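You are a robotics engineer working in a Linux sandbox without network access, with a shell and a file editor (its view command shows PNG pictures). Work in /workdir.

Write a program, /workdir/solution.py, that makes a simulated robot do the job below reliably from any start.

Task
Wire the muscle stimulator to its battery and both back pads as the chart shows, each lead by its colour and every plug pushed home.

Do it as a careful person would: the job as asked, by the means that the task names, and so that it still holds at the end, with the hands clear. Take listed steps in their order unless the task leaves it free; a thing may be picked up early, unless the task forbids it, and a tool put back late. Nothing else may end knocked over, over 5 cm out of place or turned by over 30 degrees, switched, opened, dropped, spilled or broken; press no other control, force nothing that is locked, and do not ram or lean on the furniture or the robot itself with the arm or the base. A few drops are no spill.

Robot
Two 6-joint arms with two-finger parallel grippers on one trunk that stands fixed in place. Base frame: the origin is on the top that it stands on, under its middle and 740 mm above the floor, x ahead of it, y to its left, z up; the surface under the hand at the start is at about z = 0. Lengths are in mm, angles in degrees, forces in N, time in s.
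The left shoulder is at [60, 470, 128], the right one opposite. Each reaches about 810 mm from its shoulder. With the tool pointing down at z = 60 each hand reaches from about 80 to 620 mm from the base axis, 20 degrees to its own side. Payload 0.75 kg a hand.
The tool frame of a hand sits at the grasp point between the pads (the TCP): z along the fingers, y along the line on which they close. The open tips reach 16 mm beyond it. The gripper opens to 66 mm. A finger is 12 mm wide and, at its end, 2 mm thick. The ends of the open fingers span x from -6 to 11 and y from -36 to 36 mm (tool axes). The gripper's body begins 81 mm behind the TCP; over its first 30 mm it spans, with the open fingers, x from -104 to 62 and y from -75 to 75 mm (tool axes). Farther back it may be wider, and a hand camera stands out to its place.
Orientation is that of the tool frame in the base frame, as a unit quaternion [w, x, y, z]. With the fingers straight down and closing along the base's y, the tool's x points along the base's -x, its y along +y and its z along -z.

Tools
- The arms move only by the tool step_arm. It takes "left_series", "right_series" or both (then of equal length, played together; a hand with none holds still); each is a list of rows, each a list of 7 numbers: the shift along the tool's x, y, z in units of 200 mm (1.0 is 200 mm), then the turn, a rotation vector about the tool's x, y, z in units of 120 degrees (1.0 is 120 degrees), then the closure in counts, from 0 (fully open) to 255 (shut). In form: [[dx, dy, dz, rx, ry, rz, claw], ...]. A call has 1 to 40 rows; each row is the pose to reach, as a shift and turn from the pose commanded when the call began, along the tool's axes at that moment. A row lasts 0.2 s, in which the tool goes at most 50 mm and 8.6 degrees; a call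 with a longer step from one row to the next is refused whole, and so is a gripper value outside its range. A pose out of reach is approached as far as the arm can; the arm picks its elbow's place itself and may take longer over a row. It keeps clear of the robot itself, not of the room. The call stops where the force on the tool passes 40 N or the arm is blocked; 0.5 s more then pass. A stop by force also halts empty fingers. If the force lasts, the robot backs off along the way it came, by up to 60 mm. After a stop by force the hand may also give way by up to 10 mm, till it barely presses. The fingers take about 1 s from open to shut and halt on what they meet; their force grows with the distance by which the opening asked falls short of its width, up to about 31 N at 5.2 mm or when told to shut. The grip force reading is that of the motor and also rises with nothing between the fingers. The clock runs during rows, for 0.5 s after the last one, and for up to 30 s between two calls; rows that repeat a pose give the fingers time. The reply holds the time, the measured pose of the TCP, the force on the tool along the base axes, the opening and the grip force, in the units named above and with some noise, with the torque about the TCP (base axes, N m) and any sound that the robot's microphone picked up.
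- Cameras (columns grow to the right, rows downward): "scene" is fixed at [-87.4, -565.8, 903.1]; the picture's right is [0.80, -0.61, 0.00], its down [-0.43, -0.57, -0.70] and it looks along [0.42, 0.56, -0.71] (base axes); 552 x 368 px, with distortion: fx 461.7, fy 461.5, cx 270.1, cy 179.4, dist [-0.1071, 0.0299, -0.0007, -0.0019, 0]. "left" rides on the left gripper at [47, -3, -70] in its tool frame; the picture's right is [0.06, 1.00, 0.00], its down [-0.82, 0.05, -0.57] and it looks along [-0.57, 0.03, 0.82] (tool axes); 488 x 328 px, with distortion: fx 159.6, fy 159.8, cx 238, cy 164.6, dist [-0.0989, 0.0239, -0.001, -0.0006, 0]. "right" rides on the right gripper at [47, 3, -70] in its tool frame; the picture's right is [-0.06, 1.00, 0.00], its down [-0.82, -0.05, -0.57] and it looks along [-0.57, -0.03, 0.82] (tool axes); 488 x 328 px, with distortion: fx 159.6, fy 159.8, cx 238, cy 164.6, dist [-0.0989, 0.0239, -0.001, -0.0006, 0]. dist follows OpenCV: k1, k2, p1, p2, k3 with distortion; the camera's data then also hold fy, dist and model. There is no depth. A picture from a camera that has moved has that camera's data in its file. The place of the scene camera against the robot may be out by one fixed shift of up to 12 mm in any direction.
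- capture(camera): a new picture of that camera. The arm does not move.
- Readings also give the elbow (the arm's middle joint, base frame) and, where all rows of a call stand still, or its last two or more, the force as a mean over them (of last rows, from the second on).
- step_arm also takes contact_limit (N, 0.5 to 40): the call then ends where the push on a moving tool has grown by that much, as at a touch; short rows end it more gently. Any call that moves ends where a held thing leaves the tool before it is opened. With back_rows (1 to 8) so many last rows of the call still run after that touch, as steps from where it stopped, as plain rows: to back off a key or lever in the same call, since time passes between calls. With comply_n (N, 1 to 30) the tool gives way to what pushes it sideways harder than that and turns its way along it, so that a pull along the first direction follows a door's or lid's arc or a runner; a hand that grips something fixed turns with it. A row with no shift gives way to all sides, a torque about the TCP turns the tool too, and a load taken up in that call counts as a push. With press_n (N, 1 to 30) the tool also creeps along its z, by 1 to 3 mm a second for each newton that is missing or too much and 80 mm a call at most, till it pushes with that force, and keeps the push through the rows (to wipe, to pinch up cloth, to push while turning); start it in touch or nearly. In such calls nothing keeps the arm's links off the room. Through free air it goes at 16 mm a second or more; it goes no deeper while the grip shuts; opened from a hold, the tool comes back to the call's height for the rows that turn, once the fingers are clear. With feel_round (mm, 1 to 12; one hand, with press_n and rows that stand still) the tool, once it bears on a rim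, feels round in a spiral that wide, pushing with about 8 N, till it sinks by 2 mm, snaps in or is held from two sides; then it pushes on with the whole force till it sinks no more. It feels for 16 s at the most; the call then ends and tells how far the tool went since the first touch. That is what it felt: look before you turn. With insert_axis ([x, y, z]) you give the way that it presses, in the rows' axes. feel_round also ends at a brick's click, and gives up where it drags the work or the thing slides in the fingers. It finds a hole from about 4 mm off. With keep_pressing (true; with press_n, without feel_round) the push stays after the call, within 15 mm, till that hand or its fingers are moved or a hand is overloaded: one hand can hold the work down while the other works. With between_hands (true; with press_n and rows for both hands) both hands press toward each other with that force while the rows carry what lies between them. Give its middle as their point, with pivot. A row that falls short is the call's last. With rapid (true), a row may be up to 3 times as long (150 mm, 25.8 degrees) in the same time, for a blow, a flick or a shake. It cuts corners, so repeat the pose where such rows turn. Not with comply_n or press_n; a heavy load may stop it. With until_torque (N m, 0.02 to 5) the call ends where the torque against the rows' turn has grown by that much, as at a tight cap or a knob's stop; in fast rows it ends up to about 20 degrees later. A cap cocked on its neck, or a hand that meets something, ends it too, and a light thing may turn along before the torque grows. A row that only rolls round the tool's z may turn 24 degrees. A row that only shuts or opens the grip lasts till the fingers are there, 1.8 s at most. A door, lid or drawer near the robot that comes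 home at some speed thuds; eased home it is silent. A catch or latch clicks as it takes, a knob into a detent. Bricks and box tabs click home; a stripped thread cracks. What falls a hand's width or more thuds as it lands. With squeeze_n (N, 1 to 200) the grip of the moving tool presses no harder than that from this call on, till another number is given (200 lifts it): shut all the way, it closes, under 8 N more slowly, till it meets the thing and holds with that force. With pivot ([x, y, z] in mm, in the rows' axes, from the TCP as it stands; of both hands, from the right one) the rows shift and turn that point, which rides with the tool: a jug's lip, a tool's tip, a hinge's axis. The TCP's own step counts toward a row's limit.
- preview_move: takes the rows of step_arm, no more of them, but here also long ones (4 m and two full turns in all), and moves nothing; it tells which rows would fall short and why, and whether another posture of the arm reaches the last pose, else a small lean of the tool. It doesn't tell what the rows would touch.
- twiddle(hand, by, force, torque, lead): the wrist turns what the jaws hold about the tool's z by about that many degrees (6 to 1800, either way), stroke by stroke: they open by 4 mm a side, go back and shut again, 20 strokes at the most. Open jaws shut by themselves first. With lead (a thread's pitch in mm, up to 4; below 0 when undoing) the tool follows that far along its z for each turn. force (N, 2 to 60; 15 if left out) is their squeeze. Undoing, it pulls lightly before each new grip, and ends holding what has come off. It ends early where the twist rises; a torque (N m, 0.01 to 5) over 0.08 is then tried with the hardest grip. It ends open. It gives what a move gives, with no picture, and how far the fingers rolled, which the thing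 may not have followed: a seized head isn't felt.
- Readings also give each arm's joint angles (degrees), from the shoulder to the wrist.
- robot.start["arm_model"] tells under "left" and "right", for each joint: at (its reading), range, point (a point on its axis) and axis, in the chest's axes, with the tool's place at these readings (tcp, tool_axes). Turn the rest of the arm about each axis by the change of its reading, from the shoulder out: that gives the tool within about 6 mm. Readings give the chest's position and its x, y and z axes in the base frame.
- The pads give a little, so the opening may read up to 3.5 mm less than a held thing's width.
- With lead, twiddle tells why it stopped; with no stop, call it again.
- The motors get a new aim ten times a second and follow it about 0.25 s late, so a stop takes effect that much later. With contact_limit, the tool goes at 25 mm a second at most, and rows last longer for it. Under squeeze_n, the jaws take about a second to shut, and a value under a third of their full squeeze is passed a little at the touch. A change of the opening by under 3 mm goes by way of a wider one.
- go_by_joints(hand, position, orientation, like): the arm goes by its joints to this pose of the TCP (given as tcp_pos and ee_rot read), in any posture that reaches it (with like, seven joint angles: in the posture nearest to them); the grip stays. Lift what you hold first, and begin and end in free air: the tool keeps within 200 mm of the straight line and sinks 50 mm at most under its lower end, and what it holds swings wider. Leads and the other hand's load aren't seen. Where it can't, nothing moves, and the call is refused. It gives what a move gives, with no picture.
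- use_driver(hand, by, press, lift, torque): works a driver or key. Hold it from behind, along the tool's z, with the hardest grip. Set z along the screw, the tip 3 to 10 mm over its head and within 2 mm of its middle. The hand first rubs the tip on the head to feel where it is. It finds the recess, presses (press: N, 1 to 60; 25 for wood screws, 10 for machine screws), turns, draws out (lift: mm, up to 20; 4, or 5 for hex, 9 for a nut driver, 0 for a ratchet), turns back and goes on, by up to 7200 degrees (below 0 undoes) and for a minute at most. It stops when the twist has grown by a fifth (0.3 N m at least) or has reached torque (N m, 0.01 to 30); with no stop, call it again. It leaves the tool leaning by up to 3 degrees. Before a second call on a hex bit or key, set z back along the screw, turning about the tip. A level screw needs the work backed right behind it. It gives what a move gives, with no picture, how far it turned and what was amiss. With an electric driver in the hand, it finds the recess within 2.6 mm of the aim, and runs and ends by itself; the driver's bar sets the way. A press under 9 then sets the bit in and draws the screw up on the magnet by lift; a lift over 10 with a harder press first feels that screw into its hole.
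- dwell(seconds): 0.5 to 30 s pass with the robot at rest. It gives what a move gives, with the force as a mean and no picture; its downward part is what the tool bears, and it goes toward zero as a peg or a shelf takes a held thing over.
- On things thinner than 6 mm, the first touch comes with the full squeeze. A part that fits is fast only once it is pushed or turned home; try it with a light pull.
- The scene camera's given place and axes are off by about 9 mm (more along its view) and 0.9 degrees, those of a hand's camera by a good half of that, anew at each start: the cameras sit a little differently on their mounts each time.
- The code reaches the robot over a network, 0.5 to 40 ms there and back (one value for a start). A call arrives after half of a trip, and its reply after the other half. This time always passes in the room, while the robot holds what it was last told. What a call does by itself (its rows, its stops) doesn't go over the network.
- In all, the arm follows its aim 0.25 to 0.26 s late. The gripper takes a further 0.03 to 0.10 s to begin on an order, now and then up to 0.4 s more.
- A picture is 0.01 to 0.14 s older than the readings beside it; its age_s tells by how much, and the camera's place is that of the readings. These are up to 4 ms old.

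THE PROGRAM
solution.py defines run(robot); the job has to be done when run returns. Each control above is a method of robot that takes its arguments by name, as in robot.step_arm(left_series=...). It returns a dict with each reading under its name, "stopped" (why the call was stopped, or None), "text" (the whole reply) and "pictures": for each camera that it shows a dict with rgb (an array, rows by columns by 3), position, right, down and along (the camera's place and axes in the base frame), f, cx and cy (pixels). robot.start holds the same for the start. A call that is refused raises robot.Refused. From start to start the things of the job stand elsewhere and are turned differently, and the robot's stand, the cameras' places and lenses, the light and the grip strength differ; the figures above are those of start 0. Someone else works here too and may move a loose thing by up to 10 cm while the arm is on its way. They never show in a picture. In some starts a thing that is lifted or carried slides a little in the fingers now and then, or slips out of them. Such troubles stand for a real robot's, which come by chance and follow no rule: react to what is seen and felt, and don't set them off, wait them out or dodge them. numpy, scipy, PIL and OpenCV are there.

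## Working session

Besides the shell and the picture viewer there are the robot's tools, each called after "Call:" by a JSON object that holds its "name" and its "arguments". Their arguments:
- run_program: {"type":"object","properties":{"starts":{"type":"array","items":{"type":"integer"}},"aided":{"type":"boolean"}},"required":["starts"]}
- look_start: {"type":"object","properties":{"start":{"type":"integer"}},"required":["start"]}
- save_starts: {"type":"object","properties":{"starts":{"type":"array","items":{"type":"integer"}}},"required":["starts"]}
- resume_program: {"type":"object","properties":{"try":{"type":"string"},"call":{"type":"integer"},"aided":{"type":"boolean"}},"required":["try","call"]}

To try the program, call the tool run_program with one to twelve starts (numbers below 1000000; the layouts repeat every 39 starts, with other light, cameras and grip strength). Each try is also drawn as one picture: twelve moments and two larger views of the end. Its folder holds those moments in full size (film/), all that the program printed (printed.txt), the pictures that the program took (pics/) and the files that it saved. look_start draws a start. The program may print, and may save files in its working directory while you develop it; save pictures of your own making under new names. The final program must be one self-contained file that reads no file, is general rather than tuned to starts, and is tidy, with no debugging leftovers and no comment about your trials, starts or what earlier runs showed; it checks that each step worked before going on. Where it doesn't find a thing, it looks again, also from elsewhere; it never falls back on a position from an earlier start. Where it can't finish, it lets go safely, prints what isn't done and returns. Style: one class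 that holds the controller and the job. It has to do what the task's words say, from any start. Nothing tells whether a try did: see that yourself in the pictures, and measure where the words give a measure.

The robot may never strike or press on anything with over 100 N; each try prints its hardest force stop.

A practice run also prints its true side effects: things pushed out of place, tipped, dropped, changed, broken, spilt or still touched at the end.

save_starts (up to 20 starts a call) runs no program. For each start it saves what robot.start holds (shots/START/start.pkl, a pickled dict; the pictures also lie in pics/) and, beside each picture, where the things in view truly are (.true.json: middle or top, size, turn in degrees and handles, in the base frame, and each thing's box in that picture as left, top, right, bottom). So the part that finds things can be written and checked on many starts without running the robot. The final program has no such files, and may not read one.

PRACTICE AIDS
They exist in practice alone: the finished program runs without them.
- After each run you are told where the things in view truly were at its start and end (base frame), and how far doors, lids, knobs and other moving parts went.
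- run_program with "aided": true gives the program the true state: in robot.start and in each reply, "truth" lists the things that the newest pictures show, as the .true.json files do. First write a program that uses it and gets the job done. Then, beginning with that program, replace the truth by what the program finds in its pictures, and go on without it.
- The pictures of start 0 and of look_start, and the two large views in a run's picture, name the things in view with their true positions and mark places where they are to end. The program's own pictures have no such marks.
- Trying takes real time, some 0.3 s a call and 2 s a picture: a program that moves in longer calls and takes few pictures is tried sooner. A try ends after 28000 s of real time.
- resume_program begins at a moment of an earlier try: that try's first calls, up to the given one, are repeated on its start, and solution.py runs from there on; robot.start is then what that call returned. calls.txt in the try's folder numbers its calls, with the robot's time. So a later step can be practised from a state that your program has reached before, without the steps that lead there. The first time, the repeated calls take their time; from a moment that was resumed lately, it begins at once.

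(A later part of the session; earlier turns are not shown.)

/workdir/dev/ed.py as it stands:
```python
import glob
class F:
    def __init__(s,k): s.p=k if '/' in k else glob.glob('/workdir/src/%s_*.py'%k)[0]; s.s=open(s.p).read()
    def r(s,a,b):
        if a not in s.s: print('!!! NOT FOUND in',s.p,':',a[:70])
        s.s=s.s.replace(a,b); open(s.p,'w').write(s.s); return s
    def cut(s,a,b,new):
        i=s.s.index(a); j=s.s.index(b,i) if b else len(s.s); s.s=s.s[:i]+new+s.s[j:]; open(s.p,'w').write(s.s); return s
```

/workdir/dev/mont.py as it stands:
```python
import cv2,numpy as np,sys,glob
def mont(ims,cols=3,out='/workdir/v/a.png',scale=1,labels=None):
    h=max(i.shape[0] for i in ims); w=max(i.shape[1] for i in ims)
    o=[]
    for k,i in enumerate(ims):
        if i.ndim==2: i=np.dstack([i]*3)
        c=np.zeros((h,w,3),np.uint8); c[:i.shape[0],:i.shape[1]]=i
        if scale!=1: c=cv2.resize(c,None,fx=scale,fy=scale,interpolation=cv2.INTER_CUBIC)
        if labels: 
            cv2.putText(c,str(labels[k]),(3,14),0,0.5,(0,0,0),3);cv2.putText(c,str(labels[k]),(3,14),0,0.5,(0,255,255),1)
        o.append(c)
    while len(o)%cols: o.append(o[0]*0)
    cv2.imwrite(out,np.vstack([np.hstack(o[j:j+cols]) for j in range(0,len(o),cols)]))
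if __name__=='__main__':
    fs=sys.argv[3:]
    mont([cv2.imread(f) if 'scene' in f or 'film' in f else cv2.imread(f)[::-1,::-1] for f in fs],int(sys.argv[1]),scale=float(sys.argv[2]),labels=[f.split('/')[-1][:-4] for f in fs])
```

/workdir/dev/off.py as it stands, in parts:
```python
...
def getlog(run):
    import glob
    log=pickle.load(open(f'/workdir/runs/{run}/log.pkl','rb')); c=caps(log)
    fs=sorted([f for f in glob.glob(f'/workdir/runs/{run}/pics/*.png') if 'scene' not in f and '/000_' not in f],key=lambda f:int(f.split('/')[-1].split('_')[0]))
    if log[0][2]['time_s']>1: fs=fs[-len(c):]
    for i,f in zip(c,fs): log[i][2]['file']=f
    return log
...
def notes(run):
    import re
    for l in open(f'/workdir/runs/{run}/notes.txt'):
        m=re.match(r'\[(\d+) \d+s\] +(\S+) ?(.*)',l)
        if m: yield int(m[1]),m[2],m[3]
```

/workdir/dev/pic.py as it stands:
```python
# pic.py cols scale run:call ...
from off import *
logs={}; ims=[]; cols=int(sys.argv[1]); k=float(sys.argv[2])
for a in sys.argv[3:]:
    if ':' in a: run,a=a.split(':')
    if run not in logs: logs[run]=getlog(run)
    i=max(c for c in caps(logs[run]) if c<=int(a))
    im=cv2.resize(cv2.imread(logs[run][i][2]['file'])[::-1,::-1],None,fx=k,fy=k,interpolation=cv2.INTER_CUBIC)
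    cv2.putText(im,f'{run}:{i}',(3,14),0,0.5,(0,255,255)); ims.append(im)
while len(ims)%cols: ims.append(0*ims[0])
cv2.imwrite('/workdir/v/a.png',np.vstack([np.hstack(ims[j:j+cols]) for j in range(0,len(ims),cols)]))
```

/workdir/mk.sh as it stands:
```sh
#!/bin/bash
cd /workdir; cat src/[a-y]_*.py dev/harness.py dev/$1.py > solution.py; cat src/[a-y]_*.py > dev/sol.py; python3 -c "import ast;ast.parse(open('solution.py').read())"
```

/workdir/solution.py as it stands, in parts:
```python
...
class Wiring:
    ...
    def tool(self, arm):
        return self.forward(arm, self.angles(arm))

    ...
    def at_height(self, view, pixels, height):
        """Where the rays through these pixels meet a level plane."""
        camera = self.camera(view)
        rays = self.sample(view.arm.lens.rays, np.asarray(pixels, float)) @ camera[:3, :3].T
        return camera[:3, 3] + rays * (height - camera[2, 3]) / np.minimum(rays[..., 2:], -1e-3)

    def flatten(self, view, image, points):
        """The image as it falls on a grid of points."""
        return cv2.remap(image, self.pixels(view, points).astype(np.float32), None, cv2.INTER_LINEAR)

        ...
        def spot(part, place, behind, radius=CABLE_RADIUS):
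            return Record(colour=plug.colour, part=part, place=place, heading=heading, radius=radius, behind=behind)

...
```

Call:
{"name": "run_program", "arguments": {"starts": [164,166,167,168,169,170,171,172,173,174,175,176], "aided": false}}

```text
start 164: the program ran to its end; ended at 522 s after 491 calls; force stops 0; side effects: none; picture: runs/032_start164/film.png
truly, at the start (base frame, mm): green lead middle [195.0, 103.0, 3.0]; green plug middle [219.0, 366.0, 8.0], turned -5.0 degrees; green plug middle [168.0, -160.0, 8.0], turned 174.0 degrees; red lead middle [252.0, -60.0, 3.0]; red plug middle [260.0, 204.0, 8.0], turned 180.0 degrees; red plug middle [245.0, -324.0, 8.0], turned -1.0 degrees; black lead middle [307.0, 51.0, 3.0]; black plug middle [329.0, 312.0, 8.0], turned -3.0 degrees; black plug middle [287.0, -209.0, 8.0], turned -174.0 degrees; blue lead middle [278.0, -91.0, 3.0]; blue plug middle [228.0, 168.0, 8.0], turned -167.0 degrees; blue plug middle [300.0, -351.0, 8.0], turned -1.0 degrees; yellow lead middle [397.0, -31.0, 3.0]; yellow plug middle [398.0, 233.0, 8.0], turned 179.0 degrees; yellow plug middle [397.0, -295.0, 8.0], turned 1.0 degrees; battery box middle [469.0, 131.0, 40.0], turned -94.0 degrees
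truly, at the end (base frame, mm): green lead middle [288.0, -187.0, 24.0]; green plug middle [422.0, -103.0, 40.0], turned 90.0 degrees; green plug middle [416.0, -308.0, 40.0], turned -90.0 degrees; red lead middle [292.0, 116.0, 15.0]; red plug middle [413.0, 239.0, 40.0], turned 89.0 degrees; red plug middle [424.0, -7.0, 40.0], turned 91.0 degrees; black lead middle [291.0, 98.0, 20.0]; black plug middle [405.0, 135.0, 41.0], turned -92.0 degrees; black plug middle [421.0, 40.0, 40.0], turned -91.0 degrees; blue lead middle [292.0, -164.0, 21.0]; blue plug middle [423.0, -151.0, 40.0], turned 89.0 degrees; yellow lead middle [337.0, 103.0, 16.0]; yellow plug middle [413.0, 299.0, 40.0], turned 110.0 degrees; yellow plug middle [424.0, -55.0, 40.0], turned 90.0 degrees; ridged roller middle [295.0, -474.0, 24.0], turned -90.0 degrees; smooth roller middle [295.0, -530.0, 24.0], turned -90.0 degrees
All ten plugs are home.

start 166: the program ran to its end; ended at 559 s after 516 calls; force stops 0; side effects: none; picture: runs/032_start166/film.png
truly, at the start (base frame, mm): green lead middle [239.0, 179.0, 4.0]; green plug middle [203.0, 437.0, 8.0], turned 180.0 degrees; green plug middle [298.0, -76.0, 8.0], turned 10.0 degrees; red lead middle [216.0, 26.0, 3.0]; red plug middle [245.0, 280.0, 8.0], turned -173.0 degrees; red plug middle [197.0, -233.0, 8.0], turned 173.0 degrees; black lead middle [280.0, 148.0, 3.0]; black plug middle [313.0, 408.0, 8.0], turned -2.0 degrees; black plug middle [271.0, -112.0, 8.0], turned -170.0 degrees; blue lead middle [307.0, 19.0, 3.0]; blue plug middle [326.0, 282.0, 8.0], turned 174.0 degrees; blue plug middle [271.0, -241.0, 8.0], turned -5.0 degrees; yellow lead middle [372.0, 57.0, 3.0]; yellow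 plug middle [380.0, 321.0, 8.0], turned 178.0 degrees; yellow plug middle [367.0, -207.0, 8.0], turned 0.0 degrees; battery box middle [485.0, 228.0, 40.0], turned -90.0 degrees
truly, at the end (base frame, mm): green lead middle [321.0, -53.0, 22.0]; green plug middle [402.0, -6.0, 40.0], turned -85.0 degrees; green plug middle [414.0, -212.0, 40.0], turned 93.0 degrees; red lead middle [282.0, 195.0, 17.0]; red plug middle [414.0, 334.0, 40.0], turned -87.0 degrees; red plug middle [397.0, 90.0, 40.0], turned -87.0 degrees; black lead middle [292.0, 141.0, 18.0]; black plug middle [421.0, 229.0, 40.0], turned -91.0 degrees; black plug middle [392.0, 137.0, 40.0], turned -90.0 degrees; blue lead middle [312.0, -53.0, 21.0]; blue plug middle [405.0, -54.0, 40.0], turned -86.0 degrees; blue plug middle [411.0, -153.0, 40.0], turned 93.0 degrees; yellow lead middle [323.0, 197.0, 17.0]; yellow plug middle [409.0, 394.0, 40.0], turned 98.0 degrees; yellow plug middle [400.0, 42.0, 40.0], turned -87.0 degrees; smooth roller middle [295.0, -430.0, 24.0], turned -90.0 degrees
All ten plugs are home.

start 167: the program ran to its end; ended at 613 s after 570 calls; force stops 0; side effects: none; picture: runs/032_start167/film.png
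truly, at the start (base frame, mm): green lead middle [232.0, 158.0, 3.0]; green plug middle [280.0, 414.0, 8.0], turned -178.0 degrees; green plug middle [186.0, -101.0, 8.0], turned -10.0 degrees; red lead middle [221.0, -69.0, 3.0]; red plug middle [252.0, 193.0, 8.0], turned 172.0 degrees; red plug middle [193.0, -332.0, 8.0], turned -5.0 degrees; black lead middle [260.0, 98.0, 3.0]; black plug middle [224.0, 357.0, 8.0], turned 2.0 degrees; black plug middle [298.0, -161.0, 8.0], turned -173.0 degrees; blue lead middle [330.0, -50.0, 3.0]; blue plug middle [339.0, 214.0, 8.0], turned 178.0 degrees; blue plug middle [324.0, -314.0, 8.0], turned -1.0 degrees; yellow lead middle [381.0, 53.0, 3.0]; yellow plug middle [364.0, 316.0, 8.0], turned -177.0 degrees; yellow plug middle [401.0, -211.0, 8.0], turned 5.0 degrees; muscle stimulator middle [459.0, -2.0, 43.0], turned -87.0 degrees
truly, at the end (base frame, mm): green lead middle [319.0, -85.0, 25.0]; green plug middle [417.0, -56.0, 40.0], turned -88.0 degrees; green plug middle [418.0, -249.0, 40.0], turned -101.0 degrees; red lead middle [326.0, 108.0, 23.0]; red plug middle [412.0, 283.0, 40.0], turned -84.0 degrees; red plug middle [411.0, 40.0, 40.0], turned -85.0 degrees; black lead middle [316.0, 82.0, 26.0]; black plug middle [421.0, 178.0, 40.0], turned -91.0 degrees; black plug middle [405.0, 87.0, 40.0], turned 96.0 degrees; blue lead middle [311.0, -97.0, 20.0]; blue plug middle [422.0, -104.0, 40.0], turned -85.0 degrees; blue plug middle [421.0, -189.0, 40.0], turned -93.0 degrees; yellow lead middle [333.0, 137.0, 13.0]; yellow plug middle [407.0, 343.0, 40.0], turned -85.0 degrees; yellow plug middle [415.0, -8.0, 40.0], turned 96.0 degrees; ridged roller middle [295.0, -424.0, 24.0], turned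 -90.0 degrees
All ten plugs are home.

start 168: the program ran to its end; ended at 715 s after 620 calls; force stops 0; side effects: none; picture: runs/032_start168/film.png
truly, at the start (base frame, mm): green lead middle [192.0, 103.0, 3.0]; green plug middle [200.0, 367.0, 8.0], turned -1.0 degrees; green plug middle [182.0, -161.0, 8.0], turned 177.0 degrees; red lead middle [264.0, -95.0, 3.0]; red plug middle [246.0, 169.0, 8.0], turned 120.0 degrees; red plug middle [283.0, -358.0, 8.0], turned 169.0 degrees; black lead middle [293.0, 19.0, 3.0]; black plug middle [289.0, 281.0, 8.0], turned 1.0 degrees; black plug middle [294.0, -242.0, 8.0], turned 180.0 degrees; blue lead middle [331.0, 71.0, 3.0]; blue plug middle [327.0, 335.0, 8.0], turned -180.0 degrees; blue plug middle [337.0, -193.0, 8.0], turned 2.0 degrees; yellow lead middle [352.0, -52.0, 3.0]; yellow plug middle [361.0, 211.0, 8.0], turned 177.0 degrees; yellow plug middle [346.0, -316.0, 8.0], turned -1.0 degrees; battery box middle [476.0, 173.0, 40.0], turned -89.0 degrees
truly, at the end (base frame, mm): green lead middle [301.0, -128.0, 16.0]; green plug middle [411.0, -63.0, 40.0], turned -87.0 degrees; red lead middle [290.0, 158.0, 17.0]; red plug middle [423.0, 280.0, 40.0], turned 90.0 degrees; red plug middle [406.0, 33.0, 40.0], turned -87.0 degrees; black lead middle [296.0, 82.0, 19.0]; black plug middle [402.0, 81.0, 40.0], turned -87.0 degrees; black plug middle [412.0, 174.0, 39.0], turned 90.0 degrees; blue lead middle [322.0, -111.0, 15.0]; blue plug middle [413.0, -111.0, 40.0], turned 93.0 degrees; blue plug middle [422.0, -215.0, 40.0], turned 91.0 degrees; yellow lead middle [351.0, 136.0, 17.0]; yellow plug middle [422.0, 340.0, 40.0], turned 90.0 degrees; yellow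 plug middle [408.0, -15.0, 40.0], turned 92.0 degrees; ridged roller middle [295.0, -424.0, 24.0], turned -90.0 degrees; smooth roller middle [295.0, -480.0, 24.0], turned -90.0 degrees
All ten plugs are home.

start 169: the program ran to its end; ended at 590 s after 545 calls; force stops 0; side effects: none; picture: runs/032_start169/film.png
truly, at the start (base frame, mm): green lead middle [253.0, 192.0, 3.0]; green plug middle [270.0, 456.0, 8.0], turned -3.0 degrees; green plug middle [234.0, -71.0, 8.0], turned 174.0 degrees; red lead middle [218.0, 77.0, 3.0]; red plug middle [186.0, 339.0, 8.0], turned 175.0 degrees; red plug middle [249.0, -185.0, 8.0], turned 168.0 degrees; black lead middle [267.0, -30.0, 3.0]; black plug middle [277.0, 231.0, 8.0], turned -1.0 degrees; black plug middle [256.0, -292.0, 8.0], turned 177.0 degrees; blue lead middle [320.0, -19.0, 3.0]; blue plug middle [324.0, 244.0, 8.0], turned 178.0 degrees; blue plug middle [318.0, -283.0, 8.0], turned -8.0 degrees; yellow lead middle [318.0, 63.0, 3.0]; yellow plug middle [349.0, 316.0, 8.0], turned 175.0 degrees; yellow plug middle [183.0, -104.0, 8.0], turned -87.0 degrees; battery box middle [443.0, 173.0, 40.0], turned -90.0 degrees
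truly, at the end (base frame, mm): green lead middle [313.0, -99.0, 19.0]; green plug middle [404.0, -58.0, 40.0], turned -90.0 degrees; red lead middle [292.0, 139.0, 15.0]; red plug middle [423.0, 280.0, 40.0], turned -92.0 degrees; red plug middle [404.0, 38.0, 40.0], turned -92.0 degrees; black lead middle [307.0, 74.0, 19.0]; black plug middle [378.0, 173.0, 41.0], turned 90.0 degrees; black plug middle [404.0, 86.0, 40.0], turned 89.0 degrees; blue lead middle [298.0, -101.0, 16.0]; blue plug middle [404.0, -106.0, 40.0], turned -90.0 degrees; blue plug middle [414.0, -206.0, 40.0], turned -90.0 degrees; yellow lead middle [329.0, 139.0, 15.0]; yellow plug middle [423.0, 340.0, 40.0], turned -90.0 degrees; yellow plug middle [405.0, -10.0, 40.0], turned 90.0 degrees; ridged roller middle [295.0, -424.0, 24.0], turned -90.0 degrees; smooth roller middle [295.0, -480.0, 24.0], turned -90.0 degrees
All ten plugs are home.

start 170: the program ran to its end; ended at 807 s after 730 calls; force stops 0; side effects: none; picture: runs/032_start170/film.png
truly, at the start (base frame, mm): green lead middle [170.0, 98.0, 3.0]; green plug middle [146.0, 361.0, 8.0], turned 6.0 degrees; green plug middle [191.0, -165.0, 8.0], turned -176.0 degrees; red lead middle [233.0, 30.0, 3.0]; red plug middle [231.0, 294.0, 8.0], turned 130.0 degrees; red plug middle [235.0, -234.0, 8.0], turned 164.0 degrees; black lead middle [286.0, 51.0, 3.0]; black plug middle [285.0, 313.0, 8.0], turned 1.0 degrees; black plug middle [284.0, -211.0, 8.0], turned 179.0 degrees; blue lead middle [359.0, 134.0, 3.0]; blue plug middle [360.0, 394.0, 8.0], turned 0.0 degrees; blue plug middle [339.0, -124.0, 8.0], turned 173.0 degrees; yellow lead middle [362.0, -57.0, 3.0]; yellow plug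 middle [379.0, 203.0, 8.0], turned 179.0 degrees; yellow plug middle [348.0, -317.0, 8.0], turned -3.0 degrees; right back pad middle [460.0, -226.0, 48.0], turned -88.0 degrees
truly, at the end (base frame, mm): green lead middle [310.0, -93.0, 18.0]; green plug middle [423.0, -54.0, 40.0], turned 79.0 degrees; red lead middle [289.0, 158.0, 12.0]; red plug middle [408.0, 290.0, 40.0], turned -89.0 degrees; red plug middle [423.0, 42.0, 40.0], turned -91.0 degrees; black lead middle [293.0, 124.0, 19.0]; black plug middle [407.0, 181.0, 40.0], turned 86.0 degrees; black plug middle [420.0, 90.0, 40.0], turned -89.0 degrees; blue lead middle [327.0, -94.0, 13.0]; blue plug middle [399.0, -197.0, 40.0], turned 91.0 degrees; blue plug middle [424.0, -102.0, 40.0], turned 90.0 degrees; yellow lead middle [349.0, 138.0, 23.0]; yellow plug middle [423.0, -6.0, 40.0], turned 89.0 degrees; ridged roller middle [295.0, -424.0, 24.0], turned -90.0 degrees; smooth roller middle [295.0, -480.0, 24.0], turned -90.0 degrees; short roller rest middle [295.0, -480.0, 16.0], turned -90.0 degrees
Setback: another lead was caught in the fingers.
Setback: the green plug is not in the fingers.
Setback: another lead was caught in the fingers.
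Setback: another lead was caught in the fingers.
Setback: the yellow plug is not where it was seen.
All ten plugs are home.

start 171: the program ran to its end; ended at 610 s after 554 calls; force stops 0; side effects: none; picture: runs/032_start171/film.png
truly, at the start (base frame, mm): green lead middle [192.0, -2.0, 3.0]; green plug middle [174.0, 262.0, 8.0], turned 5.0 degrees; green plug middle [209.0, -265.0, 8.0], turned -177.0 degrees; red lead middle [222.0, 100.0, 3.0]; red plug middle [199.0, 363.0, 8.0], turned 135.0 degrees; red plug middle [245.0, -163.0, 8.0], turned 168.0 degrees; black lead middle [290.0, 86.0, 3.0]; black plug middle [281.0, 347.0, 8.0], turned 3.0 degrees; black plug middle [298.0, -176.0, 8.0], turned -179.0 degrees; blue lead middle [336.0, -72.0, 3.0]; blue plug middle [307.0, 190.0, 8.0], turned -174.0 degrees; blue plug middle [366.0, -335.0, 8.0], turned 7.0 degrees; yellow lead middle [373.0, 102.0, 3.0]; yellow plug middle [368.0, 366.0, 8.0], turned -180.0 degrees; yellow plug middle [380.0, -162.0, 8.0], turned 2.0 degrees; battery box middle [466.0, 176.0, 40.0], turned -88.0 degrees
truly, at the end (base frame, mm): green lead middle [289.0, -141.0, 18.0]; green plug middle [423.0, -54.0, 40.0], turned -88.0 degrees; green plug middle [412.0, -265.0, 40.0], turned -88.0 degrees; red lead middle [285.0, 158.0, 16.0]; red plug middle [402.0, 289.0, 40.0], turned -90.0 degrees; red plug middle [423.0, 42.0, 40.0], turned -91.0 degrees; black lead middle [284.0, 134.0, 22.0]; black plug middle [402.0, 173.0, 41.0], turned -87.0 degrees; black plug middle [421.0, 89.0, 40.0], turned -89.0 degrees; blue lead middle [288.0, -133.0, 16.0]; blue plug middle [423.0, -102.0, 40.0], turned -89.0 degrees; blue plug middle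 [407.0, -206.0, 40.0], turned -85.0 degrees; yellow lead middle [312.0, 167.0, 15.0]; yellow plug middle [403.0, 349.0, 40.0], turned 84.0 degrees; yellow plug middle [422.0, -6.0, 40.0], turned 92.0 degrees; ridged roller middle [295.0, -424.0, 24.0], turned -90.0 degrees
All ten plugs are home.

start 172: the program ran to its end; ended at 584 s after 542 calls; force stops 1, the hardest at 40 N; side effects: none; picture: runs/032_start172/film.png
truly, at the start (base frame, mm): green lead middle [161.0, 54.0, 3.0]; green plug middle [220.0, 311.0, 8.0], turned -12.0 degrees; green plug middle [99.0, -203.0, 8.0], turned 166.0 degrees; red lead middle [298.0, 19.0, 3.0]; red plug middle [320.0, 267.0, 8.0], turned -15.0 degrees; red plug middle [294.0, -233.0, 8.0], turned 171.0 degrees; black lead middle [299.0, 181.0, 3.0]; black plug middle [304.0, 436.0, 8.0], turned 171.0 degrees; black plug middle [283.0, -72.0, 8.0], turned -125.0 degrees; blue lead middle [336.0, 118.0, 3.0]; blue plug middle [337.0, 382.0, 8.0], turned 179.0 degrees; blue plug middle [336.0, -146.0, 8.0], turned 2.0 degrees; yellow lead middle [399.0, 132.0, 3.0]; yellow plug middle [408.0, 396.0, 8.0], turned 177.0 degrees; yellow plug middle [391.0, -132.0, 8.0], turned -1.0 degrees; right back pad middle [472.0, -129.0, 48.0], turned -86.0 degrees
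truly, at the end (base frame, mm): green lead middle [281.0, -63.0, 18.0]; green plug middle [407.0, 41.0, 40.0], turned -85.0 degrees; green plug middle [419.0, -167.0, 40.0], turned -85.0 degrees; red lead middle [346.0, 304.0, 27.0]; red plug middle [423.0, 380.0, 40.0], turned 90.0 degrees; red plug middle [402.0, 138.0, 40.0], turned -88.0 degrees; black lead middle [298.0, 200.0, 17.0]; black plug middle [421.0, 278.0, 40.0], turned 90.0 degrees; black plug middle [398.0, 185.0, 40.0], turned -88.0 degrees; blue lead middle [327.0, 3.0, 17.0]; blue plug middle [410.0, -6.0, 40.0], turned 89.0 degrees; blue plug middle [412.0, -108.0, 40.0], turned 97.0 degrees; yellow lead middle [339.0, 267.0, 16.0]; yellow plug middle [422.0, 440.0, 40.0], turned 91.0 degrees; yellow plug middle [405.0, 90.0, 40.0], turned 93.0 degrees; ball roller middle [295.0, -437.0, 24.0], turned -90.0 degrees
All ten plugs are home.

start 173: the program ran to its end; ended at 576 s after 527 calls; force stops 0; side effects: none; picture: runs/032_start173/film.png
truly, at the start (base frame, mm): green lead middle [198.0, 129.0, 3.0]; green plug middle [194.0, 393.0, 8.0], turned 2.0 degrees; green plug middle [201.0, -135.0, 8.0], turned 180.0 degrees; red lead middle [257.0, 25.0, 3.0]; red plug middle [260.0, 289.0, 8.0], turned 129.0 degrees; red plug middle [253.0, -239.0, 8.0], turned 163.0 degrees; black lead middle [299.0, 110.0, 3.0]; black plug middle [295.0, 372.0, 8.0], turned 2.0 degrees; black plug middle [300.0, -152.0, 8.0], turned 180.0 degrees; blue lead middle [332.0, 35.0, 3.0]; blue plug middle [335.0, 299.0, 8.0], turned 179.0 degrees; blue plug middle [332.0, -229.0, 8.0], turned 1.0 degrees; yellow lead middle [401.0, 65.0, 3.0]; yellow plug middle [402.0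, 329.0, 8.0], turned 179.0 degrees; yellow plug middle [402.0, -199.0, 8.0], turned 1.0 degrees; battery box middle [470.0, 174.0, 40.0], turned -89.0 degrees
truly, at the end (base frame, mm): green lead middle [283.0, -150.0, 16.0]; green plug middle [405.0, -59.0, 40.0], turned -86.0 degrees; green plug middle [423.0, -260.0, 40.0], turned -92.0 degrees; red lead middle [285.0, 154.0, 14.0]; red plug middle [423.0, 280.0, 40.0], turned 85.0 degrees; red plug middle [399.0, 36.0, 40.0], turned -86.0 degrees; black lead middle [279.0, 134.0, 23.0]; black plug middle [405.0, 173.0, 40.0], turned -91.0 degrees; black plug middle [393.0, 84.0, 40.0], turned -86.0 degrees; blue lead middle [320.0, -93.0, 16.0]; blue plug middle [409.0, -107.0, 40.0], turned 94.0 degrees; blue plug middle [422.0, -200.0, 40.0], turned 90.0 degrees; yellow lead middle [327.0, 147.0, 15.0]; yellow plug middle [423.0, 340.0, 40.0], turned -90.0 degrees; yellow plug middle [403.0, -12.0, 40.0], turned 94.0 degrees; ridged roller middle [295.0, -424.0, 24.0], turned -90.0 degrees
All ten plugs are home.

start 174: the program ran to its end; ended at 552 s after 514 calls; force stops 0; side effects: none; picture: runs/032_start174/film.png
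truly, at the start (base frame, mm): green lead middle [120.0, 18.0, 3.0]; green plug middle [146.0, 281.0, 8.0], turned -5.0 degrees; green plug middle [92.0, -244.0, 8.0], turned 173.0 degrees; red lead middle [176.0, -89.0, 3.0]; red plug middle [182.0, 175.0, 8.0], turned 128.0 degrees; red plug middle [170.0, -353.0, 8.0], turned 162.0 degrees; black lead middle [233.0, 11.0, 3.0]; black plug middle [233.0, 273.0, 8.0], turned 1.0 degrees; black plug middle [230.0, -250.0, 8.0], turned 179.0 degrees; blue lead middle [279.0, -47.0, 3.0]; blue plug middle [285.0, 217.0, 8.0], turned 178.0 degrees; blue plug middle [275.0, -311.0, 8.0], turned 0.0 degrees; yellow lead middle [322.0, 44.0, 3.0]; yellow plug middle [323.0, 308.0, 8.0], turned 179.0 degrees; yellow plug middle [323.0, -220.0, 8.0], turned 1.0 degrees; cork pad middle [405.0, -500.0, 14.0], turned -90.0 degrees
truly, at the end (base frame, mm): green lead middle [237.0, -180.0, 18.0]; green plug middle [372.0, -104.0, 40.0], turned -90.0 degrees; green plug middle [361.0, -307.0, 40.0], turned -91.0 degrees; red lead middle [238.0, 127.0, 15.0]; red plug middle [352.0, 237.0, 40.0], turned 85.0 degrees; red plug middle [373.0, -8.0, 40.0], turned 146.0 degrees; black lead middle [242.0, 70.0, 16.0]; black plug middle [370.0, 127.0, 40.0], turned 89.0 degrees; black plug middle [371.0, 40.0, 40.0], turned -100.0 degrees; blue lead middle [241.0, -174.0, 16.0]; blue plug middle [373.0, -152.0, 40.0], turned -90.0 degrees; blue plug middle [362.0, -247.0, 40.0], turned -92.0 degrees; yellow lead middle [264.0, 111.0, 14.0]; yellow plug middle [356.0, 297.0, 40.0], turned -88.0 degrees; yellow plug middle [373.0, -56.0, 40.0], turned 92.0 degrees; ridged roller middle [245.0, -474.0, 24.0], turned -90.0 degrees
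All ten plugs are home.

start 175: the program ran to its end; ended at 532 s after 511 calls; force stops 0; side effects: none; picture: runs/032_start175/film.png
truly, at the start (base frame, mm): green lead middle [218.0, 51.0, 3.0]; green plug middle [230.0, 314.0, 8.0], turned -1.0 degrees; green plug middle [210.0, -213.0, 8.0], turned 176.0 degrees; red lead middle [229.0, 56.0, 3.0]; red plug middle [179.0, 314.0, 8.0], turned -170.0 degrees; red plug middle [279.0, -203.0, 8.0], turned 11.0 degrees; black lead middle [298.0, 197.0, 3.0]; black plug middle [309.0, 459.0, 8.0], turned -2.0 degrees; black plug middle [284.0, -64.0, 8.0], turned 176.0 degrees; blue lead middle [318.0, 83.0, 3.0]; blue plug middle [321.0, 347.0, 8.0], turned 179.0 degrees; blue plug middle [316.0, -181.0, 8.0], turned 0.0 degrees; yellow lead middle [362.0, 134.0, 3.0]; yellow plug middle [360.0, 398.0, 8.0], turned 180.0 degrees; yellow plug middle [366.0, -130.0, 8.0], turned 2.0 degrees; cork pad middle [455.0, -430.0, 14.0], turned -90.0 degrees
truly, at the end (base frame, mm): green lead middle [293.0, -37.0, 18.0]; green plug middle [422.0, 46.0, 40.0], turned -88.0 degrees; green plug middle [423.0, -159.0, 40.0], turned -94.0 degrees; red lead middle [296.0, 254.0, 23.0]; red plug middle [422.0, 386.0, 40.0], turned -88.0 degrees; red plug middle [422.0, 142.0, 40.0], turned 90.0 degrees; black lead middle [340.0, 269.0, 15.0]; black plug middle [421.0, 278.0, 40.0], turned -90.0 degrees; black plug middle [421.0, 190.0, 40.0], turned -92.0 degrees; blue lead middle [329.0, 0.0, 18.0]; blue plug middle [422.0, -2.0, 40.0], turned -66.0 degrees; blue plug middle [424.0, -99.0, 40.0], turned 90.0 degrees; yellow lead middle [354.0, 247.0, 17.0]; yellow plug middle [420.0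, 446.0, 40.0], turned -88.0 degrees; yellow plug middle [423.0, 94.0, 40.0], turned 90.0 degrees; ball roller middle [295.0, -437.0, 24.0], turned -90.0 degrees
All ten plugs are home.

start 176: the program ran to its end; ended at 634 s after 585 calls; force stops 0; side effects: none; picture: runs/032_start176/film.png
truly, at the start (base frame, mm): green lead middle [174.0, 35.0, 3.0]; green plug middle [207.0, -227.0, 8.0], turned -174.0 degrees; red lead middle [219.0, -43.0, 3.0]; red plug middle [223.0, 221.0, 8.0], turned 178.0 degrees; red plug middle [216.0, -307.0, 8.0], turned 0.0 degrees; black lead middle [255.0, 41.0, 3.0]; black plug middle [228.0, 301.0, 8.0], turned 6.0 degrees; black plug middle [278.0, -220.0, 8.0], turned -175.0 degrees; blue lead middle [323.0, -57.0, 3.0]; blue plug middle [329.0, 207.0, 8.0], turned 178.0 degrees; blue plug middle [318.0, -321.0, 8.0], turned 0.0 degrees; yellow lead middle [356.0, 105.0, 3.0]; yellow plug middle [341.0, 368.0, 8.0], turned -177.0 degrees; yellow plug middle [373.0, -159.0, 8.0], turned 4.0 degrees; right back pad middle [459.0, -245.0, 48.0], turned -91.0 degrees; muscle stimulator middle [476.0, -10.0, 43.0], turned -88.0 degrees
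truly, at the end (base frame, mm): green lead middle [278.0, -143.0, 17.0]; green plug middle [416.0, -61.0, 40.0], turned -87.0 degrees; red lead middle [290.0, 171.0, 16.0]; red plug middle [419.0, 280.0, 40.0], turned 86.0 degrees; red plug middle [411.0, 35.0, 40.0], turned -88.0 degrees; black lead middle [291.0, 101.0, 19.0]; black plug middle [421.0, 179.0, 40.0], turned -90.0 degrees; black plug middle [407.0, 83.0, 40.0], turned -87.0 degrees; blue lead middle [282.0, -137.0, 17.0]; blue plug middle [418.0, -109.0, 40.0], turned -88.0 degrees; blue plug middle [397.0, -214.0, 40.0], turned -91.0 degrees; yellow lead middle [315.0, 163.0, 14.0]; yellow plug middle [422.0, 340.0, 40.0], turned -83.0 degrees; yellow plug middle [414.0, -13.0, 40.0], turned 95.0 degrees; ridged roller middle [295.0, -424.0, 24.0], turned -90.0 degrees; smooth roller middle [295.0, -480.0, 24.0], turned -90.0 degrees
All ten plugs are home.
```

```bash
cd /workdir/runs; grep -n "SAYS" 032_start172/notes.txt | grep -v -E "snap|every row" | cut -c1-200; n=$(grep -n -i "SAYS.*stop" 032_start172/notes.txt | head -1 | cut -d: -f1); sed -n "$((n-22)),$((n+14))p" 032_start172/notes.txt | cut -c1-130; for s in 164:C 168:D 169:D 170:D 170:A 176:D; do grep "GAP ${s#*:} " 032_start${s%:*}/notes.txt | tail -1 | sed "s/^/$s /"; done
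```

```text
396:[426 918s] step_arm SAYS ['stopped in row 1 (left hand): the force on the tool passed its limit at 40 N (the readings are from after the stop); the command
[402 881s] push B left 0 slack 1.3 [0. 0. 0.]
[403 882s]     f 0.0 [-2.2 -0.4  2.1] [-0.3  0.2] [-7  0  0]
[404 883s]     f 0.1 [ 0.  -0.   1.5] [-0.2  0.1] [-7  2  0]
[405 885s]     f 0.2 [ 1.8 -0.4 -0.7] [-0.3 -0.2] [-8  1  1]
[406 886s]     f 0.6 [ 3.3 -0.2 -0.4] [-0.3  0.1] [-8  0  0]
[407 887s]     f 1.3 [ 4.6 -0.  -0.4] [-0.2  0. ] [-11   1   0]
[408 888s]     f 2.3 [ 7.6  0.1 -0.3] [-0.2  0.1] [-9  0  0]
[409 890s]     f 1.8 [ 8.4 -0.1 -0.2] [-0.3  0.2] [-12   1   1]
[410 891s]     f 3.0 [ 9.7 -0.1 -0.3] [-0.5 -0. ] [-13   1   2]
[411 893s]     f 4.2 [11.8 -0.3 -0.2] [-0.5  0.2] [-15   1   2]
[412 894s] step_arm SAYS ['heard: snap']
[412 894s]     f 4.7 [14.1 -0.1 -0.2] [-0.1  0.3] [-18   1   2]
[413 895s]     f 0.0 [14.  -0.1 -0.2] [0.  0.2] [ 4 -1  1]
[413 895s] PUSHED B True True top 4.69
[417 899s]   refresh left pad True [1.09 0.33 0.02] 3
[417 900s] GAP B [0.4 0. ]
[417 900s] checkpoint  417
[417 900s] == NEXT A ['yellow(381,400 h91 s0.92 c0.0)']
[419 904s]   saw yellow(381,397 h93 s0.75 c2.8)
[419 904s] take yellow(382,366 h93) cable 31 crowd 0.0 apart left False 0 0 -25
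[422 909s]   settle 1 [-0.41  0.18  1.14]
[423 911s]   settle 1 [ 1.05 -0.78 -0.73]
[426 918s] step_arm SAYS ['stopped in row 1 (left hand): the force on the tool passed its limit at 40 N (the readings are from aft
[426 918s]   closed 7.4 0.0 [377.5  363.84  19.7 ] [2.0, -0.2, -0.4] 200
[429 928s]   snags [  0   0   0 199   0] False
[431 933s]   snags [ 0  0  0 41  0] False
[432 939s]     pull -1.15 lag -0.6 give 2.77 span 307 [330 375 120]
[433 944s]     pull -0.82 lag -0.06 give 3.24 span 322 [334 389 131]
[434 950s]     pull -0.7 lag -0.03 give 3.73 span 338 [339 403 143]
[435 956s]     pull -0.56 lag 0.27 give 4.17 span 353 [344 417 154]
[436 961s]     pull -0.81 lag -0.92 give 4.36 span 362 [346 425 160]
[437 962s] lay left [370.  342.4]
[443 990s]   saw yellow(368,344 h105 s0.82 c0.0) yellow(314,300 h-27 s0.42 c0.2)
[443 990s] checkpoint  443
[443 990s] == NEXT A ['yellow(368,344 h105 s0.82 c0.0)']
[445 994s]   saw yellow(368,344 h105 s0.89 c0.0)
[445 994s] take yellow(368,344 h105) barrel 0 crowd 0.0 apart left True 0 15 0
164:C [488 958s] GAP C [ 0.7 -0.5]
168:D [619 1373s] GAP D [0.1 0. ]
169:D [544 1125s] GAP D [-0.2  0.5]
170:D [729 1650s] GAP D [0.1 0.5]
170:A [706 1620s] GAP A [ 0.7 -0.5]
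176:D [584 1173s] GAP D [1. 0.]
```

```bash
cd /workdir/dev; cat > t95.py <<'E'
from off import *
import glob,os
log=getlog('032_start172')
for i in range(421,430):
    n,k,r=log[i]
    if n=='step_arm': print(i,len(k['left_series']),np.round(k['left_series'][-1],3),r['left_tcp_pos'],r['left_ft_force'],r['left_gripper_width'],r['left_gripper_force'],r['time_s'])
for d in sorted(glob.glob('/workdir/runs/02[078]_*')+glob.glob('/workdir/runs/03[02]_*')):
    run=os.path.basename(d); ns=list(notes(run))
    for k,(i,a,b) in enumerate(ns):
        if a=='take' and ' cable ' in b:
            end=next((j for j in range(k+1,len(ns)) if ns[j][1]=='=='),len(ns))
            print(run[-3:],i,' '.join(b.split()[3:]),'|',[x[2][:9] for x in ns[k:end] if x[1]=='closed'],[x[2][:30] for x in ns[k:end] if x[1]=='SETBACK'])
E
python3 t95.py; python3 pic.py 3 1.0 032_start172:419 429 437
```

```text
421 5 [  0.14   0.07   0.18  -0.02   0.11  -0.01 200.14] [349.3, 366.4, 79.5] [-0.5, -1.1, 4.0] 14.7 0.1 458.2
422 5 [  0.03  -0.03   0.23   0.01   0.01   0.   200.14] [369.9, 365.7, 35.4] [-5.6, 3.1, 1.3] 14.7 0.0 459.7
423 3 [  0.     0.     0.07  -0.     0.     0.   200.14] [376.2, 364.3, 23.7] [-7.6, 1.3, 1.8] 14.6 0.1 460.8
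424 3 [ -0.     0.     0.04  -0.     0.     0.   200.14] [378.3, 364.0, 19.1] [-18.0, 1.5, 17.6] 15.0 0.8 461.9
425 3 [ -0.02   0.04   0.02  -0.01  -0.     0.   200.14] [378.3, 363.9, 18.9] [-15.9, -1.0, 28.5] 14.8 1.0 463.1
426 2 [ -0.  -0.   0.  -0.  -0.  -0. 255.] [378.4, 363.2, 17.6] [2.0, -0.2, -0.4] 7.4 0.0 463.8
427 7 [ -0.01  -0.12  -0.53   0.02   0.    -0.01 255.  ] [350.7, 363.3, 117.1] [-1.4, -0.5, -6.0] 2.2 19.2 465.7
131 434 56 crowd 0.0 NEAR left False 0 0 0 | ['2.9 9.4 ['] []
133 412 31 crowd 0.0 apart left False 0 0 -16 | ['7.0 4.4 ['] ['the yellow plug is not in the ']
143 553 31 crowd 0.0 apart left False 0 0 0 | ['1.5 32.9 '] []
145 111 26 crowd 0.0 NEAR left False 0 0 0 | ['2.4 9.1 ['] []
148 282 36 crowd 0.0 NEAR left False 0 0 0 | ['2.6 10.9 '] []
151 311 31 crowd 0.0 apart left False 0 0 0 | ['1.5 33.6 '] []
153 140 56 crowd 0.0 NEAR right False 0 0 0 | ['2.3 16.5 '] []
153 379 31 crowd 0.0 apart left False 0 0 0 | ['1.3 33.2 '] []
154 373 31 crowd 0.0 NEAR left False 0 0 0 | ['3.1 5.2 ['] []
160 83 51 crowd 0.0 NEAR right False 0 0 0 | ['2.6 8.9 ['] []
160 193 31 crowd 0.0 apart right False 0 0 0 | ['1.9 21.3 '] []
165 319 31 crowd 0.0 NEAR left False 0 0 -16 | ['2.7 9.0 ['] []
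170 304 31 crowd 0.0 apart left False 0 0 0 | ['1.4 32.1 '] []
170 403 61 crowd 0.0 NEAR left False 0 0 0 | ['2.7 9.4 ['] []
172 419 31 crowd 0.0 apart left False 0 0 -25 | ['7.4 0.0 ['] []
```

View /workdir/v/a.png

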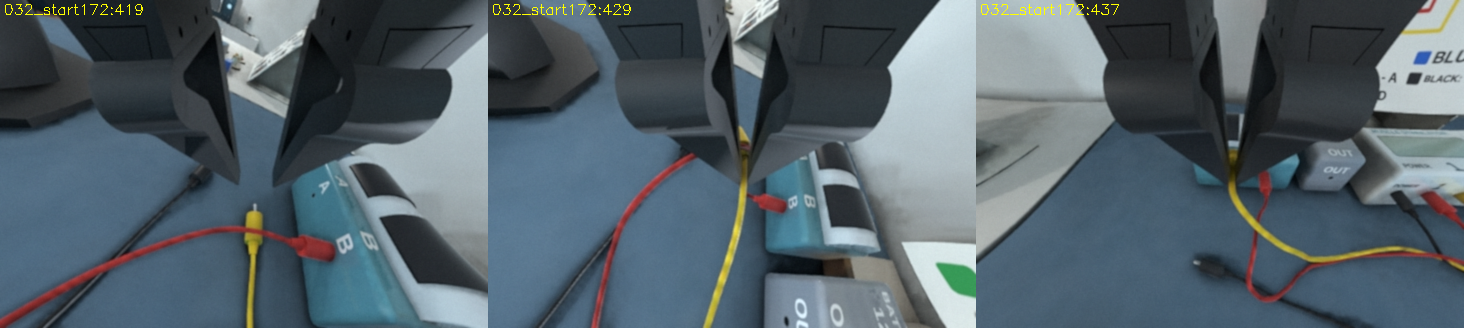

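```bash
cd /workdir/dev; cat > t96.py <<'E'
from off import *
import glob,os,collections
R=collections.defaultdict(list); top=[]
for d in sorted(glob.glob('/workdir/runs/02[078]_*')+glob.glob('/workdir/runs/03[02]_*')):
    run=os.path.basename(d); ns=list(notes(run)); log=getlog(run)
    for k,(i,a,b) in enumerate(ns):
        if a=='take':
            t=b.split(); side=t[7]; c=next((x[0] for x in ns[k:] if x[1]=='closed'),None)
            if c is None: continue
            f=[log[j][2].get(side+'_ft_force',[0,0,0])[2] for j in (c-2,c-1,c)]
            R[t[2]].append(f)
            if max(f)>11: print(run[-3:],c,t[2],t[-2:],f)
    top.append(max((np.linalg.norm(r[s+'_ft_force']),run[-3:],i) for i,(n,k,r) in enumerate(log) for s in ('left','right') if s+'_ft_force' in r))
for p,f in R.items(): print(p,len(f),np.percentile(np.array(f)[:,1],[5,50,95,100]))
print([(round(a),b,c) for a,b,c in sorted(top)[-6:]])
E
python3 t96.py
```

```text
128 34 barrel ['15', '16'] [9.7, 13.2, 11.3]
133 419 cable ['0', '-16'] [12.0, 19.9, 19.7]
139 106 top ['0', '0'] [13.1, 13.7, 10.4]
139 125 barrel ['15', '0'] [17.0, 17.8, 16.6]
165 324 cable ['0', '-16'] [3.3, 11.1, 7.6]
167 36 barrel ['15', '16'] [11.8, 14.2, 13.2]
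172 426 cable ['0', '-25'] [17.6, 28.5, -0.4]
barrel 677 [ 1.4  3.   4.4 17.8]
top 44 [ 2.   2.8  4.5 13.7]
cable 15 [ 2.34  4.4  22.48 28.5 ]
pin 4 [1.8  3.2  6.81 7.4 ]
[(31, '146', 228), (31, '128', 128), (32, '142', 258), (32, '121', 88), (33, '172', 425), (34, '126', 478)]
```

```bash
cd /workdir/dev; cat > /tmp/e.py <<'E'
from ed import F
F('f').r('''        high = self.tool(arm)[2, 3] - goal[2, 3]
        if high > (2 if spot.part == "cable" else 0.8):
''','''        high, borne = self.tool(arm)[2, 3] - goal[2, 3], self.reading[arm.side + "_ft_force"][2]
        if high > (2 if spot.part == "cable" else 0.8) and borne < TOUCH_FORCE:
''')
F('a').r('''# How far the closing fingers''','''# The upward force that is read only when the fingertips rest on something (N).
TOUCH_FORCE = 8.0
# How far the closing fingers''')
E
PYTHONPATH=. python3 /tmp/e.py; cd ..; ./mk.sh x3; cat src/[a-z]_*.py > solution.py; cp -r src src_033; awk 'length>120' solution.py; python3 -m pyflakes solution.py 2>&1 | head; python3 - <<'E'
import ast,re
s=open('/workdir/solution.py').read(); t=ast.parse(s)
names=[n.name for n in ast.walk(t) if isinstance(n,ast.FunctionDef)]+[x.id for n in t.body if isinstance(n,ast.Assign) for x in ast.walk(n.targets[0]) if isinstance(x,ast.Name)]
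print('unused',[n for n in names if len(re.findall(r'\b'+n+r'\b',s))<2])
print([l for l in s.split('\n') if re.search(r'open\(|pickle|truth|print\(|time\.|imwrite',l)])
print(len(s.split('\n')))
E
grep -n -i -E "trial|earlier run|start [0-9]|debug|TODO" solution.py
```

```text
python3.13: No module named pyflakes
unused ['__init__', 'at_height']
['            print(f"Setback: {setback}.")', '            print(f"Giving up: {trouble}.")', '        print(f"Not done: no plug is home in {\', \'.join(missing)}." if missing else "All ten plugs are home.")']
1794
```

```bash
cd /workdir/dev; cat > /tmp/e.py <<'E'
from ed import F
F('d').cut('    def at_height(','    def flatten(','')
E
PYTHONPATH=. python3 /tmp/e.py; cd ..; ./mk.sh x3; cat src/[a-z]_*.py > solution.py; rm -rf src_033; cp -r src src_033; python3 -c "import solution; print(solution.run)"; rm -rf __pycache__; md5sum solution.py
```

```text
<function run at 0x7f6edc0976a0>
b15f7434ea42506c5cef7a9dacf088f6  solution.py
```

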